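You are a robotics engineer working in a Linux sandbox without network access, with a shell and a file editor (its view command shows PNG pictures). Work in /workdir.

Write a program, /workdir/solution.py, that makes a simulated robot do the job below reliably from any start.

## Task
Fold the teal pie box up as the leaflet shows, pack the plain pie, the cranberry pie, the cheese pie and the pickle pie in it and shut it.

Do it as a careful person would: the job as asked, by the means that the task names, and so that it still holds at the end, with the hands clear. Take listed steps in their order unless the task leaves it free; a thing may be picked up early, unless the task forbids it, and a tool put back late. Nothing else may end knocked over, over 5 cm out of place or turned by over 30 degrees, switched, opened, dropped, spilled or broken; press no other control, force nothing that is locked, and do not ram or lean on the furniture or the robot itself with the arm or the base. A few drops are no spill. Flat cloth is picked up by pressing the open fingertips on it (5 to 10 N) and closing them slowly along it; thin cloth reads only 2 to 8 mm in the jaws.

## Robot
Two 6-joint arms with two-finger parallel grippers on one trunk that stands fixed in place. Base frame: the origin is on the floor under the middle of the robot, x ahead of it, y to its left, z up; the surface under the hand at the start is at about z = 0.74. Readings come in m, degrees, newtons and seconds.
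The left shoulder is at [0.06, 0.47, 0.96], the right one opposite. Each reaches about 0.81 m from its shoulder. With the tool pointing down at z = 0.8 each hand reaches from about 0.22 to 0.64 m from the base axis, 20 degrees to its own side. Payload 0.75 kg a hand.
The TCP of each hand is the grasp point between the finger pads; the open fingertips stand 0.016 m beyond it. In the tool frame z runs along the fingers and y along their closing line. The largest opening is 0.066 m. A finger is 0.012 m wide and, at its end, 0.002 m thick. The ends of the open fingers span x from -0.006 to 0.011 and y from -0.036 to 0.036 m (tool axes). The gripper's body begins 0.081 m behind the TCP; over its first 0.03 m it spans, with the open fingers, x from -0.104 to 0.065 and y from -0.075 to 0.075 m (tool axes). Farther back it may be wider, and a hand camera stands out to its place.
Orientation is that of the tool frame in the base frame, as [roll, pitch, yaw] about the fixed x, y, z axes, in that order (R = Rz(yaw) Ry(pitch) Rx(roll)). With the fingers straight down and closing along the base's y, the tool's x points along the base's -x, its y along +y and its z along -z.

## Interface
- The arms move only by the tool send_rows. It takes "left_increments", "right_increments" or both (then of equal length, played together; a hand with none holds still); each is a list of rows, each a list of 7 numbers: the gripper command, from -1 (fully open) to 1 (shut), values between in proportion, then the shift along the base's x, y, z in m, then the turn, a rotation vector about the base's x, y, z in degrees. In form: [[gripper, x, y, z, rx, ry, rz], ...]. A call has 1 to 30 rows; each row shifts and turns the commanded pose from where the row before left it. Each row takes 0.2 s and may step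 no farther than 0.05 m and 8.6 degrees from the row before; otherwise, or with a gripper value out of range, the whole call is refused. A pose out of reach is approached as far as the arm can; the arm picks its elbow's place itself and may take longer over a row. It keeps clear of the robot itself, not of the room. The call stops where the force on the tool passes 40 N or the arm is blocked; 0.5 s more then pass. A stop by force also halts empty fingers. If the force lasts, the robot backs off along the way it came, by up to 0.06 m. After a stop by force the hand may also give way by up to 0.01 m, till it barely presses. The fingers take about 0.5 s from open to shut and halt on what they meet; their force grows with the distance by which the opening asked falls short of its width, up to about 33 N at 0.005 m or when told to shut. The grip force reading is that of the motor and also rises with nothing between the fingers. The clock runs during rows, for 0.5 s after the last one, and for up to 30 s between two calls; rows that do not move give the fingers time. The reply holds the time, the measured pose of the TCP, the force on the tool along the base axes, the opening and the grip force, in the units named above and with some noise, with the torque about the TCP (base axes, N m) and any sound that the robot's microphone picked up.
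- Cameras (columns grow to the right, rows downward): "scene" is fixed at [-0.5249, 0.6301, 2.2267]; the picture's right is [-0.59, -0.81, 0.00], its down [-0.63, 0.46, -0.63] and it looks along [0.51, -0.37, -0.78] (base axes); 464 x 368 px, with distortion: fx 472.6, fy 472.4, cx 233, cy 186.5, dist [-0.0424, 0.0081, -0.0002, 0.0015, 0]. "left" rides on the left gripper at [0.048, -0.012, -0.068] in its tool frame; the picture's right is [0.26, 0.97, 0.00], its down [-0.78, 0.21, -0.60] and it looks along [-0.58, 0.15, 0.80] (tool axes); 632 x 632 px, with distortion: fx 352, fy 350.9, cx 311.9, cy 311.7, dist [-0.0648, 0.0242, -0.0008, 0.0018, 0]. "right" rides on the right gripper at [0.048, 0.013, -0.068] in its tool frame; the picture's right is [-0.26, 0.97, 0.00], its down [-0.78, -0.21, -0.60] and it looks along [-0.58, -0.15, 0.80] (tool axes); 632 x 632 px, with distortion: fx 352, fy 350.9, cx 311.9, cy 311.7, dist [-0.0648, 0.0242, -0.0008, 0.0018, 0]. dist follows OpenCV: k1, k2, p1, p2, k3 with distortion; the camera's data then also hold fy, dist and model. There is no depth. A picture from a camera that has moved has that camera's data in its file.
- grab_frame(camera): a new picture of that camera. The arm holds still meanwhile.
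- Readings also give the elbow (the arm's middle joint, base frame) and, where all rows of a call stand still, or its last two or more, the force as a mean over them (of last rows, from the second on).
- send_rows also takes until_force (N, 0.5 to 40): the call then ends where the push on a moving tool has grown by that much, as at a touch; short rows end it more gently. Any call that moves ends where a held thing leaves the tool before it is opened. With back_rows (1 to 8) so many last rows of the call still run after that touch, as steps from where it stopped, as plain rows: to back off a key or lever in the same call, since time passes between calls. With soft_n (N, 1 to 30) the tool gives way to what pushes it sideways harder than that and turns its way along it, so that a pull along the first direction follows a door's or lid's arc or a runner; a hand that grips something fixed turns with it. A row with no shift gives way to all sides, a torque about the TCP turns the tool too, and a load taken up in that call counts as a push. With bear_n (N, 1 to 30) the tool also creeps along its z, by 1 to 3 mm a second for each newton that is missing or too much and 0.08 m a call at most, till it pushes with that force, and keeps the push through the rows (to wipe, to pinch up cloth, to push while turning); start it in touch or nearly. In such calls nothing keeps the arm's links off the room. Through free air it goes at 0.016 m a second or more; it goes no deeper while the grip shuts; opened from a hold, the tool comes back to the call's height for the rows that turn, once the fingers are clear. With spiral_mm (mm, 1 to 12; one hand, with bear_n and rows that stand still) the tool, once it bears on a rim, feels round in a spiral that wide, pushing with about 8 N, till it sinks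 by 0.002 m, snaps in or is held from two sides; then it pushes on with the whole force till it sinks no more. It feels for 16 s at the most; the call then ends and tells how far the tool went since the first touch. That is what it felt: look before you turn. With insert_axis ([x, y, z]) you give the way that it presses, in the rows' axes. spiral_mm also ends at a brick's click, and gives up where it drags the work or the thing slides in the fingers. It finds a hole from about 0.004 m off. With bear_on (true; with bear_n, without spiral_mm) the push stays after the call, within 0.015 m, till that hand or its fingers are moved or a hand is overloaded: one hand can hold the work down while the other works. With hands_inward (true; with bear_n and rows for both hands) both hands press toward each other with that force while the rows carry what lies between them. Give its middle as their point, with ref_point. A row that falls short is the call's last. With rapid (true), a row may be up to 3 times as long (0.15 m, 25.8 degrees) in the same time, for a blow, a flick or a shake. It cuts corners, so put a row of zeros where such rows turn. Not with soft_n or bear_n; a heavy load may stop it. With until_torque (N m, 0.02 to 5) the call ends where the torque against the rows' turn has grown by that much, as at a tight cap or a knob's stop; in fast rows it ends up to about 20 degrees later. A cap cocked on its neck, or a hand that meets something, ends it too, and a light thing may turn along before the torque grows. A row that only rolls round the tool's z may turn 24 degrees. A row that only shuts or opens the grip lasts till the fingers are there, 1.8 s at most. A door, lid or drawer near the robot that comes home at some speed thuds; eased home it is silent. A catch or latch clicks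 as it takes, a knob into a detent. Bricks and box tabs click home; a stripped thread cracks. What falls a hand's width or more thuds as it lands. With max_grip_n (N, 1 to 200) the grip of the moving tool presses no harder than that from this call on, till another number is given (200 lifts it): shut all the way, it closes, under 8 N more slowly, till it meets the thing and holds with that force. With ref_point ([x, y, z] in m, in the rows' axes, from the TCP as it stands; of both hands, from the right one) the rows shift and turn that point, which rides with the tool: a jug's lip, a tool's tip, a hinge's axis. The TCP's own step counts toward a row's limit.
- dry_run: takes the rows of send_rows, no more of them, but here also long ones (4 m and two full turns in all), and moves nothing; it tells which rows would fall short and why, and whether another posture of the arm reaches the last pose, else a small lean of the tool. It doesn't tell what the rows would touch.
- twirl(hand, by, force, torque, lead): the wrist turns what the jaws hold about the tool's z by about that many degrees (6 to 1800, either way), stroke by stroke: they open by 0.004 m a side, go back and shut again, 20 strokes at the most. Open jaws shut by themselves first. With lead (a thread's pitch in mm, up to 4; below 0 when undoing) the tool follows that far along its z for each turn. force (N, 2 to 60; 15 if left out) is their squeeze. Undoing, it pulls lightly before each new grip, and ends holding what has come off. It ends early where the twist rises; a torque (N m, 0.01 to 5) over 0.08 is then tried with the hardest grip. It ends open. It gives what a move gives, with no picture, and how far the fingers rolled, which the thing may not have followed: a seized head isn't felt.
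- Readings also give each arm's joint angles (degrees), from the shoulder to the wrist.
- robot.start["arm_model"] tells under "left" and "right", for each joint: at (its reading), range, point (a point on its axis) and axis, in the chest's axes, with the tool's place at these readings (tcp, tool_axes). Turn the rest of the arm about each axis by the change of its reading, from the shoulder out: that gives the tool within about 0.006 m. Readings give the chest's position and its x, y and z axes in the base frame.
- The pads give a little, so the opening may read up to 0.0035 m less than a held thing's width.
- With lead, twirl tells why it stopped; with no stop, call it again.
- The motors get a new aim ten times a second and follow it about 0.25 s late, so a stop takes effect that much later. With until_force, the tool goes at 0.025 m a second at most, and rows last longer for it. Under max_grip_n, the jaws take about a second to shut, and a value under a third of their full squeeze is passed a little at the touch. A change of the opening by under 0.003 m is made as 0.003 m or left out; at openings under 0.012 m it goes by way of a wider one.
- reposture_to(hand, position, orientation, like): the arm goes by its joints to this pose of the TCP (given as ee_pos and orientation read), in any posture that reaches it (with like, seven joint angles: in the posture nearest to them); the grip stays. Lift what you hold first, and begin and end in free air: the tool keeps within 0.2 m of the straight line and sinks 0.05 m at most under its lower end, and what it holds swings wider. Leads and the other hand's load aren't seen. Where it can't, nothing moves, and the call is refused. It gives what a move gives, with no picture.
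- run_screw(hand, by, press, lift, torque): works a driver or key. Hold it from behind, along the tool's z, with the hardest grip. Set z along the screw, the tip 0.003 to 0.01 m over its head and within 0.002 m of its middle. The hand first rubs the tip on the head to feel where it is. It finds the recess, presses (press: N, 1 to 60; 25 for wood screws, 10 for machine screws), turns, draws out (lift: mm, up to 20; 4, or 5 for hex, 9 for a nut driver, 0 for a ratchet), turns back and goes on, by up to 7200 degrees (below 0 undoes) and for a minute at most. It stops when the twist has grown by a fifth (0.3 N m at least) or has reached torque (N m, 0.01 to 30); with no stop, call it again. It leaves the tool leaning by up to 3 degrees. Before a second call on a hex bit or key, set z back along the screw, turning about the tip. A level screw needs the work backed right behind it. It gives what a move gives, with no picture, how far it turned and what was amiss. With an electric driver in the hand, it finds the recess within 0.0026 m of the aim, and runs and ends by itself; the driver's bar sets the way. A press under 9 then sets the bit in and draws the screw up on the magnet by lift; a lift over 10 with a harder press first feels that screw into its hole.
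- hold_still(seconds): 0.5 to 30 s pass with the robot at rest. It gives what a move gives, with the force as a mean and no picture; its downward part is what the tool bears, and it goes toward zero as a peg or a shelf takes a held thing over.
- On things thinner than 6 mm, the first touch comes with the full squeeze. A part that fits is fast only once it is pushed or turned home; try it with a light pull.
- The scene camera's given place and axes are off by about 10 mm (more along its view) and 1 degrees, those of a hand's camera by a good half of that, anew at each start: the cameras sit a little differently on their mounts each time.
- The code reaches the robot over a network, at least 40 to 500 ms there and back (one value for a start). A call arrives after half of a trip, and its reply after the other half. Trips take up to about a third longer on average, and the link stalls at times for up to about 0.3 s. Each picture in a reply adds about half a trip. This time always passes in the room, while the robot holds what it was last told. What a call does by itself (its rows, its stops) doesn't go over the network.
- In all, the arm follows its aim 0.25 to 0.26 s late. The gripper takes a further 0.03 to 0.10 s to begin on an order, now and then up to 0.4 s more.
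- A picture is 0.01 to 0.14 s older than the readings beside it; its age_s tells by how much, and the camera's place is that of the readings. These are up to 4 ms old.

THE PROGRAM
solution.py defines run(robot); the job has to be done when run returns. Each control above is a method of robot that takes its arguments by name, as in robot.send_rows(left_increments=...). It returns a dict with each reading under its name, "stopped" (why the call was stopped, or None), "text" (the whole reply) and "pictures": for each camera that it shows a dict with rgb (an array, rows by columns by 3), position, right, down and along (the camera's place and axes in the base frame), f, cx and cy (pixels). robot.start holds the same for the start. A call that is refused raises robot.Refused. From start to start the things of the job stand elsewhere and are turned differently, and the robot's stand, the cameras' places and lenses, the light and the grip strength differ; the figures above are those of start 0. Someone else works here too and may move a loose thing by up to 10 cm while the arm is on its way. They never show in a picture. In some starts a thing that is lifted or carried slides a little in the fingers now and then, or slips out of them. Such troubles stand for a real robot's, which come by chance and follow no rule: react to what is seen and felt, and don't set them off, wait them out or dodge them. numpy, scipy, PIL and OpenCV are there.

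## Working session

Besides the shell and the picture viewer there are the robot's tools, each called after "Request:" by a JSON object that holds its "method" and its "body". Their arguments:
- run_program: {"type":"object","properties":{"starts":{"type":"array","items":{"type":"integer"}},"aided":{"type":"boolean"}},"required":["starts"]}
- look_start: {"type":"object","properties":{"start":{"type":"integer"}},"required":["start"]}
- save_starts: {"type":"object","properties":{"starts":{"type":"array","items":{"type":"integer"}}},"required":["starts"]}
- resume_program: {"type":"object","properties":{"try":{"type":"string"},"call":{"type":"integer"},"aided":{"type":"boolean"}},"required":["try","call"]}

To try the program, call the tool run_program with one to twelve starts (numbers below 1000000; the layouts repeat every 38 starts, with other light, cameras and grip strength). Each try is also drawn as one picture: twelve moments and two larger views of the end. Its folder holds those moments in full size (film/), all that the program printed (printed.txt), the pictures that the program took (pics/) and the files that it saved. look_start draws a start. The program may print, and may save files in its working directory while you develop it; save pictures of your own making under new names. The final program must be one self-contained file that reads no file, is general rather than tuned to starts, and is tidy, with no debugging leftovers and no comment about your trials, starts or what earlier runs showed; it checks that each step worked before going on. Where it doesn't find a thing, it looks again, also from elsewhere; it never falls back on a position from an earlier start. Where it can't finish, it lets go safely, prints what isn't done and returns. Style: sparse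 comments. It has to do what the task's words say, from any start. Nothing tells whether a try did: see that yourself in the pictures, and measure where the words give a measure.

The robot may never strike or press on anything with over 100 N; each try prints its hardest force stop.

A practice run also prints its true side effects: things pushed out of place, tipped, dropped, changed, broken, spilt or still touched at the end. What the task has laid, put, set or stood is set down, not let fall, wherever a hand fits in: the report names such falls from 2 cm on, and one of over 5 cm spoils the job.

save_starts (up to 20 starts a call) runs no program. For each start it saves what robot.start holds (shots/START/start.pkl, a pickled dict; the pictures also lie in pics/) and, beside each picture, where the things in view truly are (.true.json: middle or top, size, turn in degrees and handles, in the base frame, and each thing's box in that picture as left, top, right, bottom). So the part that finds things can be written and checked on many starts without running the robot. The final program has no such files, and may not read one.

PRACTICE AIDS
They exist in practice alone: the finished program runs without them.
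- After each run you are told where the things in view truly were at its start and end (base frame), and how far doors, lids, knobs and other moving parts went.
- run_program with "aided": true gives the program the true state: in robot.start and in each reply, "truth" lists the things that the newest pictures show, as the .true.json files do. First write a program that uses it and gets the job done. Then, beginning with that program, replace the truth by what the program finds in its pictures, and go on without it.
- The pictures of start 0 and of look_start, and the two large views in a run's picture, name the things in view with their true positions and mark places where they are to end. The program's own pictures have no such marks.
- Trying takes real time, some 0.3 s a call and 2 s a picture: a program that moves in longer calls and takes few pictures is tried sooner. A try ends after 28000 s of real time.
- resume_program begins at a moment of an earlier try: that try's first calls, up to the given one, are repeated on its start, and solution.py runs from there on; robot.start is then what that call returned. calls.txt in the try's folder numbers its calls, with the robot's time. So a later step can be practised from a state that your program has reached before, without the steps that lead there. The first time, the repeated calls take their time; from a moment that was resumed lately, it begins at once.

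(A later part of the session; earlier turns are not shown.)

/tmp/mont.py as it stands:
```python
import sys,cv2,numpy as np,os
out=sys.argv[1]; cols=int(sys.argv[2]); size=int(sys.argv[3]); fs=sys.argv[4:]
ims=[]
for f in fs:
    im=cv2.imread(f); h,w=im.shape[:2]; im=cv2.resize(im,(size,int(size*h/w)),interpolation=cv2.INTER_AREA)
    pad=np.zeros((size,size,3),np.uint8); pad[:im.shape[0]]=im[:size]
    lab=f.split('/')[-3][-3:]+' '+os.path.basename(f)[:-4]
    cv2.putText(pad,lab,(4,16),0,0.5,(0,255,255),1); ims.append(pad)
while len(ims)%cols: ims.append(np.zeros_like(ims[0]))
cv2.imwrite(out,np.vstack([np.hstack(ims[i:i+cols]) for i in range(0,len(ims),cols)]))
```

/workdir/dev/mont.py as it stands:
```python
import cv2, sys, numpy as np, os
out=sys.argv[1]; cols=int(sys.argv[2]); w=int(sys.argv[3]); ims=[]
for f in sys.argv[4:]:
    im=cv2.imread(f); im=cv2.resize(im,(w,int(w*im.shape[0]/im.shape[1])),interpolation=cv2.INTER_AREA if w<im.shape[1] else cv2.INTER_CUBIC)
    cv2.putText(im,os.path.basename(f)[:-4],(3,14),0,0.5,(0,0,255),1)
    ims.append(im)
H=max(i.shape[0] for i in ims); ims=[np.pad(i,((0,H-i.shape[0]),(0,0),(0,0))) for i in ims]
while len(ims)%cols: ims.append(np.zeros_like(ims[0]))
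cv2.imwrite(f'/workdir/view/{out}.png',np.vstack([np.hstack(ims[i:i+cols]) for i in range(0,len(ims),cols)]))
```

View /workdir/runs/096_start376/film.png

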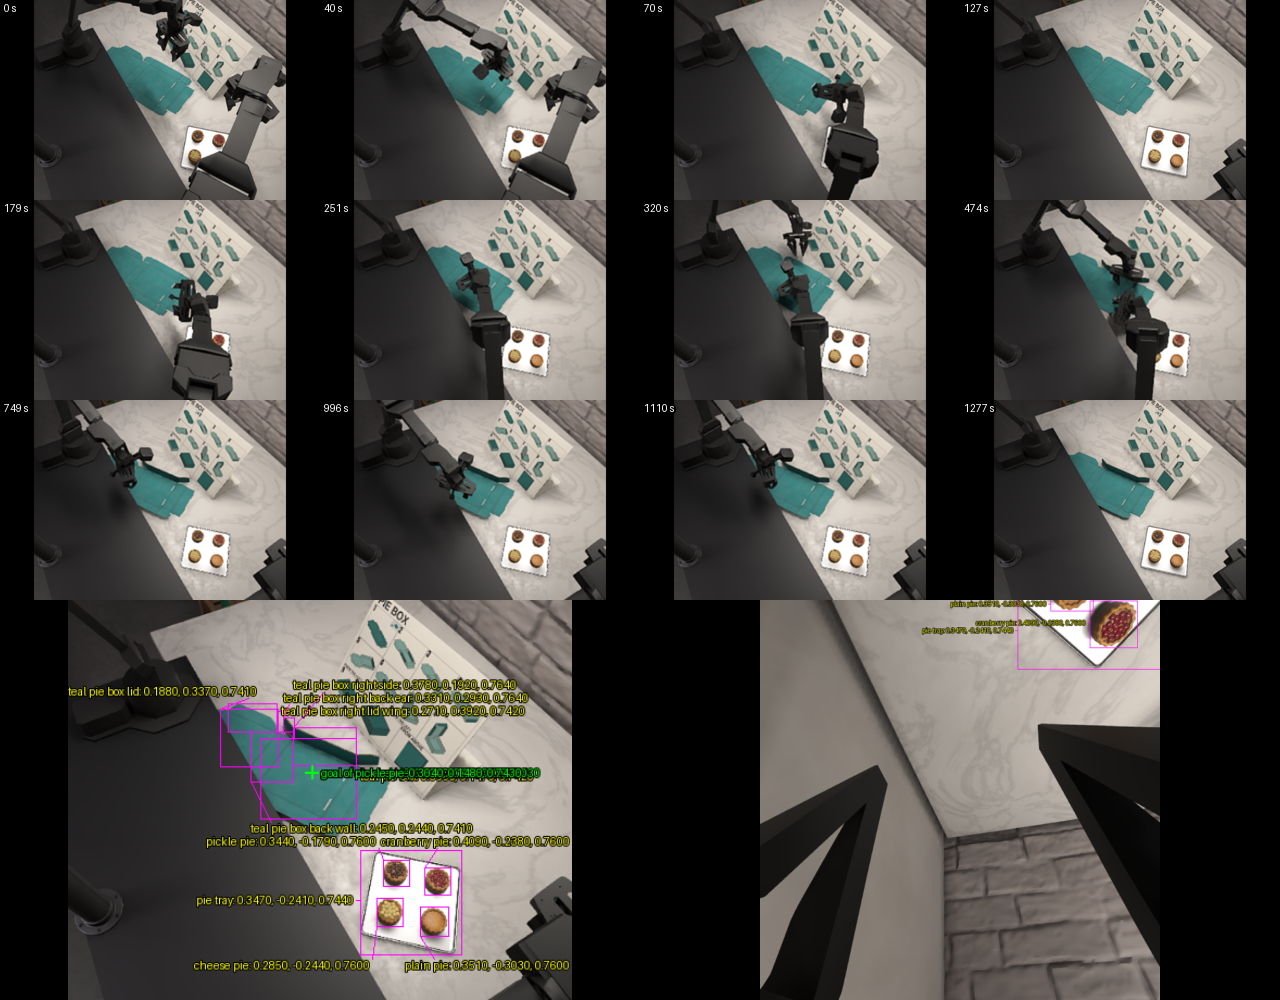

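View /workdir/runs/096_start406/film.png

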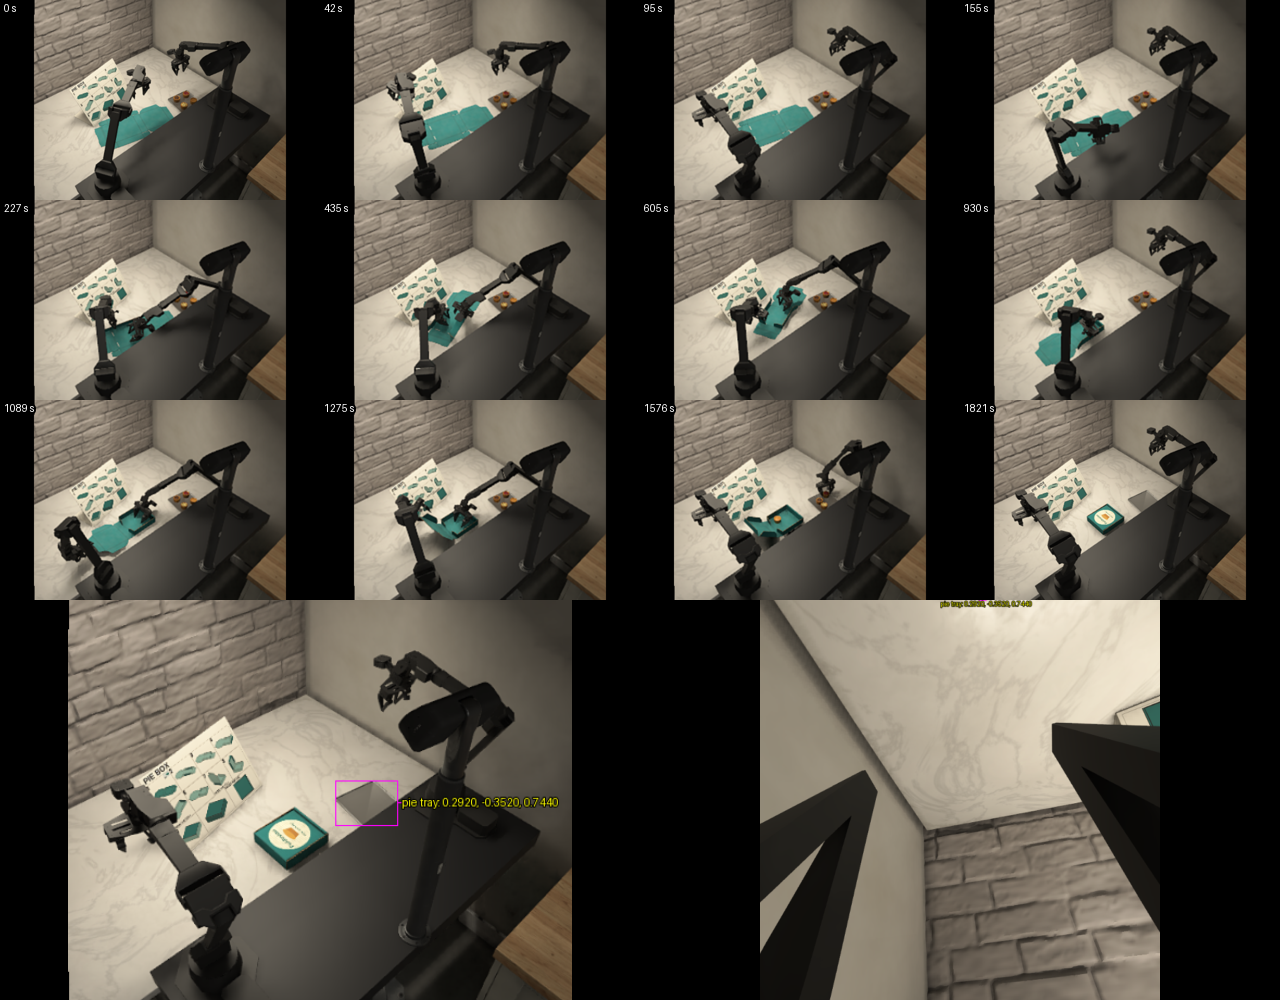

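```bash
cd /workdir; ls runs/096_start406 runs/096_start406/pics | head -30; ls runs/096_start406/pics/*.png | tail -70 | xargs -n1 basename | tr '\n' ' '; tail -n 5 runs/096_start406/calls.txt; cat src/77_pies.py
```

```text
runs/096_start406:
calls.txt
film
film.png
pics
printed.txt
solution.py

runs/096_start406/pics:
000_left.json
000_left.png
000_right.json
000_right.png
000_scene.json
000_scene.png
001_scene.json
001_scene.png
002_left.json
002_left.png
003_right.json
003_right.png
005_left.json
005_left.png
009_left.json
009_left.png
012_left.json
012_left.png
016_left.json
016_left.png
019_left.json
310_right.png 312_left.png 338_left.png 344_left.png 354_left.png 358_left.png 366_left.png 371_left.png 379_left.png 385_left.png 393_left.png 396_left.png 403_left.png 406_right.png 408_left.png 415_left.png 417_left.png 423_left.png 428_right.png 431_left.png 444_left.png 446_left.png 450_right.png 453_left.png 464_left.png 466_left.png 470_left.png 476_left.png 481_right.png 483_left.png 491_left.png 494_left.png 505_left.png 509_left.png 518_left.png 524_left.png 532_left.png 537_right.png 539_left.png 550_left.png 553_left.png 560_left.png 562_left.png 567_right.png 569_right.png 573_left.png 580_left.png 583_right.png 590_right.png 595_right.png 599_right.png 607_right.png 613_right.png 616_right.png 623_right.png 628_right.png 632_right.png 635_right.png 637_right.png 641_right.png 643_right.png 646_right.png 653_right.png 660_right.png 662_left.png 664_right.png 670_right.png 689_right.png 691_right.png 693_right.png 634 1803.8 s send_rows
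635 1803.9 s grab_frame
636 1815.3 s send_rows
637 1816.5 s send_rows
638 1820.5 s send_rows
# ---------------------------------------------------------------- the pies

PIE_FORCE, PIE_WIDTH = 4.0, 2 * PIE_RADIUS
PACKED_TOP = CARD + PIE_HEIGHT
SLOTS = [vec(x, y, PACKED_TOP) for y in (38, -34) for x in (36, -36)]


def pie_grasp(top, heading, tilt):
    """The tool's pose with upright pads on the sides of a pie."""
    R = rot(Z * heading) @ rot(Y * tilt) @ aim(-Z, X)
    return pose(top - Z * 14 - R @ vec(TIP_X, 0, TIP_Z - 7.5), R)


def carry_stops(box, source, target, tilt, headings):
    """Above the pie, round it, shut; up, across and down; open and away."""
    way = np.linspace(source, target, 7)
    P = box.outline()
    below = P[np.linalg.norm(P[:, None, :2] - np.linspace(source, target, 30)[:, :2], axis=-1).min(1) < 60, 2]
    level = max(below.max(initial=0), PIE_TOP + 5) + 16 + PIE_HEIGHT
    first, last = pie_grasp(source, headings[0], tilt), pie_grasp(target, headings[1], tilt)
    across = [pie_grasp(vec(*p[:2], level), heading, tilt) for p, heading in zip(way, np.linspace(*headings, 7))]
    return [Stop(T, opening, NO_FORCE, box) for T, opening in [
        (shifted(first, Z * 55), MAX_OPEN), (first, MAX_OPEN), (shifted(first, Z * 12), PIE_WIDTH), *((T, PIE_WIDTH) for T in across),
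        (shifted(last, Z * 25), PIE_WIDTH), (last, PIE_WIDTH + 9), (shifted(last, Z * 30), PIE_WIDTH + 9),
        (shifted(last, Z * 70), PIE_WIDTH + 9)]]


class Packer(LidFolder):
    def pie_grasps(self, hand, top, tilt, opening):
        """The headings, best first with their costs, from which a hand gets at a pie."""
        headings, found = np.arange(-180, 180, 15.0), []
        ends = np.array([pie_grasp(top, heading, tilt) for heading in headings])
        room = np.minimum(*(ease(inverses(hand, pose(Z * z) @ ends) - self[hand].errors[:6]) for z in (0, 70)))
        for heading, T, slack in zip(headings[room > 3], ends[room > 3], room[room > 3]):
            stops = [Stop(shifted(T, Z * z), opening, NO_FORCE, self.box) for z in (0, 25)]
            Q = self.joints_along(hand, stops)
            gap = -1 if Q is None else self.room_along(hand, Q, stops, ["floor"])
            if gap >= 0:
                found.append((6 / slack + 3 / (gap + 2), heading))
        return sorted(found)[:5]

    def plan_carry(self, kind, slot):
        source, groups = self.pies.pop(kind), []
        for hand in HANDS:
            options = []
            for tilt in range(-42, 43, 7):
                picks = self.pie_grasps(hand, source, tilt, MAX_OPEN)
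                options += [(a + b + (tilt / 45) ** 2 + abs(end - start) / 400, 0,
                             lambda box, how=(tilt, (start, end)): carry_stops(box, self.pies.get(kind, source), box.at(*slot), *how))
                            for b, heading in (self.pie_grasps(hand, self.box.at(*slot), tilt, PIE_WIDTH + 9) if picks else ())
                            for a, start in picks for end in (heading - 360, heading, heading + 360) if abs(end - start) < 200]
            groups.append((hand, options, ["floor"], None, 6))
        plan = self.best_of(groups)
        self.pies[kind] = source
        return plan

    def has_pie(self, hand):
        return self[hand].grip == 0 and PIE_WIDTH - 15 < self[hand].opening < PIE_WIDTH + 4

    def set_down(self, hand, down):
        self.move(hand, [shifted(down, Z * 14)], step=5, carrying=True)
        self.home_in(hand, 1.5, carrying=True)
        self.move(hand, [down], step=2.5, carrying=True)
        self.grip(hand, PIE_WIDTH + 9, 3)
        self.move(hand, [shifted(down, Z * z) for z in (30, 70)], step=5)

    def carry(self, plan, kind, slot):
        """Takes a pie where it is seen and sets it down in its slot, or puts it back if the way there is cut short."""
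        hand, arm = plan.hand, self[plan.hand]
        self.park(self.other(hand))
        self.take_up(plan)
        top, share = fit_pie(self.look(hand), self.pies[kind], 3.0)
        if share < 0.4 or np.linalg.norm(top - self.pies[kind]) > 16:
            raise Astray(f"the {kind} pie is not where it was")
        self.pies[kind] = top
        way = [stop.T for stop in plan.stops(self.box)]
        self.move(hand, [shifted(way[1], Z * 28)], step=5)
        self.home_in(hand, 1.5)
        self.move(hand, way[1:2], step=4)
        self.grip(hand, 0, 8, max_grip_n=PIE_FORCE)
        taken, held = arm.T, apply(inv(arm.T), top)
        try:
            for part, step in ((way[2:3], 4), (way[3:-4], 12), ([], 0)):
                if not self.has_pie(hand):
                    raise Astray(f"the {kind} pie is not in the fingers")
                if part:
                    self.move(hand, part, step=step, turn=4, carrying=True)
            view = self.look(hand)
            top, share = fit_pie(view, apply(arm.T, held), 4.0)
            self.pies[kind] = top if share > 0.3 else apply(arm.T, held)
            self.observe(hand, view)
            turn = way[-3][:3, :3]
            self.set_down(hand, pose(self.box.at(*slot) - turn @ apply(inv(arm.T), self.pies[kind]), turn))
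            self.pies[kind] = self.box.at(*slot)
        except Astray:
            self.pies[kind] = vec(*apply(arm.T, held)[:2], PIE_TOP)
            if self.has_pie(hand):
                self.move(hand, [shifted(T, Z * (way[3] - T)[2, 3]) for T in (arm.T, taken)], step=10, carrying=True)
                self.set_down(hand, taken)
                self.pies[kind] = apply(taken, held)
            raise
```

```bash
cd /workdir && P=runs/096_start406/pics; python3 /tmp/mont.py view/m406.png 5 380 $(for n in 613_right 616_right 623_right 628_right 632_right 635_right 637_right 641_right 643_right 646_right 653_right 660_right 662_left 664_right 670_right; do echo $P/$n.png; done); sed -n 530,638p runs/096_start406/calls.txt | awk '{printf "%s:%s:%s ", $1,$2,substr($4,1,4)}'; echo; echo; awk '{printf "%s:%s:%s ", $1,$2,substr($4,1,4)}' runs/096_start376/calls.txt; echo; ls runs/096_start376/pics/*.png | xargs -n1 basename | tr '\n' ' '
```

```text
530:1537.1:send 531:1540.4:send 532:1541.8:send 533:1548.0:send 534:1552.2:send 535:1552.2:grab 536:1554.9:send 537:1556.7:send 538:1558.0:send 539:1561.8:send 540:1561.9:grab 541:1564.3:send 542:1570.6:send 543:1571.9:send 544:1572.0:grab 545:1573.6:send 546:1575.6:send 547:1579.5:send 548:1580.8:send 549:1587.0:send 550:1591.2:send 551:1591.2:grab 552:1593.7:send 553:1594.9:send 554:1596.7:send 555:1598.0:send 556:1601.7:send 557:1601.8:grab 558:1604.1:send 559:1609.3:send 560:1609.4:grab 561:1611.0:send 562:1613.0:send 563:1617.1:send 564:1618.4:send 565:1624.6:send 566:1625.8:send 567:1625.8:grab 568:1628.3:send 569:1630.1:send 570:1631.5:send 571:1635.0:send 572:1635.1:grab 573:1637.6:send 574:1641.8:send 575:1642.9:send 576:1643.0:grab 577:1644.2:send 578:1650.0:send 579:1650.0:grab 580:1653.5:send 581:1653.5:grab 582:1655.1:send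 583:1659.1:send 584:1659.1:grab 585:1661.2:send 586:1661.3:grab 587:1663.9:send 588:1667.1:send 589:1667.1:grab 590:1669.2:send 591:1671.1:send 592:1674.5:send 593:1675.9:send 594:1682.1:send 595:1682.8:send 596:1682.9:grab 597:1685.4:send 598:1686.5:send 599:1687.7:send 600:1689.5:send 601:1690.8:send 602:1694.4:send 603:1694.5:grab 604:1700.2:send 605:1700.3:grab 606:1705.2:send 607:1705.3:grab 608:1708.4:send 609:1714.6:send 610:1720.8:send 611:1721.8:send 612:1724.8:send 613:1724.8:grab 614:1726.7:send 615:1728.1:send 616:1729.2:send 617:1730.3:send 618:1731.2:send 619:1732.0:send 620:1733.0:send 621:1734.0:send 622:1735.1:send 623:1735.9:send 624:1736.8:send 625:1738.8:send 626:1740.2:send 627:1740.9:send 628:1761.5:hold 629:1767.7:send 630:1770.0:send 631:1770.0:grab 632:1782.3:send 633:1782.4:grab 634:1803.8:send 635:1803.9:grab 636:1815.3:send 637:1816.5:send 638:1820.5:send 

1:0.3:grab 2:0.8:grab 3:1.3:grab 4:5.9:send 5:6.3:grab 6:12.1:send 7:12.4:grab 8:16.5:send 9:16.8:grab 10:25.4:send 11:29.7:send 12:30.0:grab 13:33.5:send 14:33.9:grab 15:39.8:send 16:40.1:grab 17:47.0:send 18:49.9:send 19:54.3:send 20:55.8:send 21:57.2:send 22:58.6:send 23:58.9:grab 24:64.2:send 25:64.5:grab 26:70.5:send 27:71.9:send 28:73.5:send 29:74.9:send 30:75.3:grab 31:84.0:send 32:90.4:send 33:93.0:send 34:94.5:send 35:94.8:grab 36:101.4:send 37:101.7:grab 38:108.9:send 39:110.3:send 40:111.7:send 41:113.1:send 42:113.5:grab 43:122.2:send 44:123.6:send 45:125.0:send 46:126.5:send 47:127.0:grab 48:127.5:grab 49:128.1:grab 50:134.1:send 51:134.4:grab 52:140.8:send 53:141.2:grab 54:147.9:send 55:149.2:send 56:149.5:grab 57:152.7:send 58:153.1:grab 59:155.6:send 60:155.9:grab 61:159.1:send 62:159.4:grab 63:168.5:send 64:174.3:send 65:179.1:send 66:179.5:grab 67:183.9:send 68:184.2:grab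 69:190.8:send 70:191.2:grab 71:196.5:send 72:196.8:grab 73:205.1:send 74:205.4:grab 75:211.7:send 76:212.1:grab 77:221.4:send 78:223.9:send 79:224.7:grab 80:228.1:send 81:228.5:grab 82:232.0:send 83:233.8:send 84:237.9:send 85:238.3:grab 86:240.6:send 87:240.9:grab 88:249.4:send 89:250.8:send 90:256.5:send 91:256.9:grab 92:260.7:send 93:261.0:grab 94:264.5:send 95:266.0:send 96:268.1:send 97:269.4:send 98:270.7:send 99:271.8:send 100:273.0:send 101:274.3:send 102:275.8:send 103:277.0:send 104:279.6:send 105:283.6:send 106:285.0:send 107:286.4:send 108:287.0:grab 109:292.6:send 110:292.9:grab 111:302.5:send 112:302.9:grab 113:319.7:send 114:323.3:send 115:323.6:grab 116:326.1:send 117:327.3:send 118:328.4:send 119:329.7:send 120:331.1:send 121:332.5:send 122:334.0:send 123:335.3:send 124:336.5:send 125:337.7:send 126:339.0:send 127:340.2:send 128:341.6:send 129:342.6:send 130:373.5:hold 131:377.1:send 132:382.0:send 133:382.3:grab 134:397.4:send 135:407.4:send 136:408.5:send 137:414.9:send 138:416.0:send 139:417.5:send 140:422.0:send 141:423.4:send 142:424.8:send 143:426.2:send 144:426.6:grab 145:427.9:send 146:431.6:send 147:434.8:send 148:437.2:send 149:441.1:send 150:442.6:send 151:442.9:grab 152:450.1:send 153:452.9:send 154:458.6:send 155:458.9:grab 156:462.7:send 157:463.0:grab 158:466.5:send 159:468.0:send 160:470.1:send 161:471.3:send 162:472.6:send 163:474.2:send 164:475.6:send 165:477.2:send 166:479.0:send 167:480.2:send 168:482.8:send 169:486.5:send 170:491.4:send 171:491.7:grab 172:497.6:send 173:498.0:grab 174:508.1:send 175:508.4:grab 176:519.3:send 177:519.6:grab 178:523.1:send 179:524.6:send 180:526.7:send 181:528.0:send 182:529.2:send 183:530.5:send 184:531.9:send 185:533.1:send 186:534.3:send 187:535.7:send 188:538.3:send 189:542.2:send 190:543.7:send 191:544.0:grab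 192:549.6:send 193:549.9:grab 194:559.2:send 195:559.5:grab 196:593.4:send 197:596.7:send 198:601.9:send 199:605.6:send 200:606.0:grab 201:610.9:send 202:611.1:grab 203:618.5:send 204:618.9:grab 205:650.4:send 206:653.9:send 207:654.2:grab 208:659.3:send 209:659.7:grab 210:667.2:send 211:667.5:grab 212:699.0:send 213:700.5:send 214:704.1:send 215:704.4:grab 216:709.3:send 217:709.6:grab 218:717.1:send 219:717.4:grab 220:748.9:send 221:752.3:send 222:752.7:grab 223:757.6:send 224:758.0:grab 225:765.5:send 226:765.8:grab 227:797.4:send 228:800.8:send 229:801.1:grab 230:806.4:send 231:806.7:grab 232:814.8:send 233:815.2:grab 234:846.7:send 235:850.2:send 236:850.6:grab 237:855.8:send 238:856.1:grab 239:864.0:send 240:864.4:grab 241:896.1:send 242:899.6:send 243:899.9:grab 244:904.9:send 245:905.2:grab 246:912.7:send 247:913.1:grab 248:944.6:send 249:948.0:send 250:948.4:grab 251:953.3:send 252:953.6:grab 253:960.9:send 254:961.3:grab 255:992.8:send 256:996.2:send 257:996.6:grab 258:1001.5:send 259:1001.9:grab 260:1009.2:send 261:1009.5:grab 262:1041.1:send 263:1044.6:send 264:1044.9:grab 265:1050.0:send 266:1051.5:send 267:1051.9:grab 268:1059.3:send 269:1059.6:grab 270:1091.1:send 271:1094.6:send 272:1096.0:send 273:1096.3:grab 274:1101.5:send 275:1101.8:grab 276:1109.5:send 277:1109.9:grab 278:1141.4:send 279:1145.0:send 280:1145.3:grab 281:1150.6:send 282:1150.9:grab 283:1158.9:send 284:1159.3:grab 285:1190.8:send 286:1194.3:send 287:1194.6:grab 288:1200.0:send 289:1201.5:send 290:1201.8:grab 291:1210.3:send 292:1210.7:grab 293:1242.2:send 294:1245.7:send 295:1246.0:grab 296:1251.3:send 297:1251.6:grab 298:1260.0:send 299:1260.3:grab 300:1274.3:send 301:1275.8:send 302:1277.2:send 
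000_left.png 000_right.png 000_scene.png 001_scene.png 002_left.png 003_right.png 006_left.png 009_left.png 011_left.png 015_left.png 018_left.png 021_left.png 030_right.png 033_right.png 039_right.png 046_right.png 049_right.png 055_right.png 061_scene.png 062_left.png 063_right.png 066_left.png 068_left.png 073_left.png 075_left.png 077_left.png 080_left.png 086_right.png 088_right.png 091_right.png 093_right.png 096_right.png 098_right.png 102_scene.png 104_left.png 109_right.png 111_right.png 116_right.png 118_left.png 135_left.png 137_left.png 140_left.png 144_left.png 164_left.png 177_left.png 184_left.png 189_left.png 191_right.png 206_right.png 208_right.png 211_right.png 213_right.png 228_right.png 230_right.png 232_right.png 238_left.png 240_left.png 242_left.png 246_left.png 248_left.png 250_left.png 255_left.png 257_left.png 259_left.png 263_left.png 265_left.png 267_left.png 271_left.png 273_left.png 275_left.png 279_left.png 281_left.png 283_left.png 287_left.png 289_left.png 291_left.png 295_left.png 297_left.png 299_left.png 303_left.png 305_left.png 307_left.png 310_left.png 314_left.png 316_left.png 320_left.png 322_left.png 325_left.png 328_left.png 330_left.png 332_left.png 336_left.png 339_left.png 341_left.png 344_left.png 346_left.png 349_left.png 
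```

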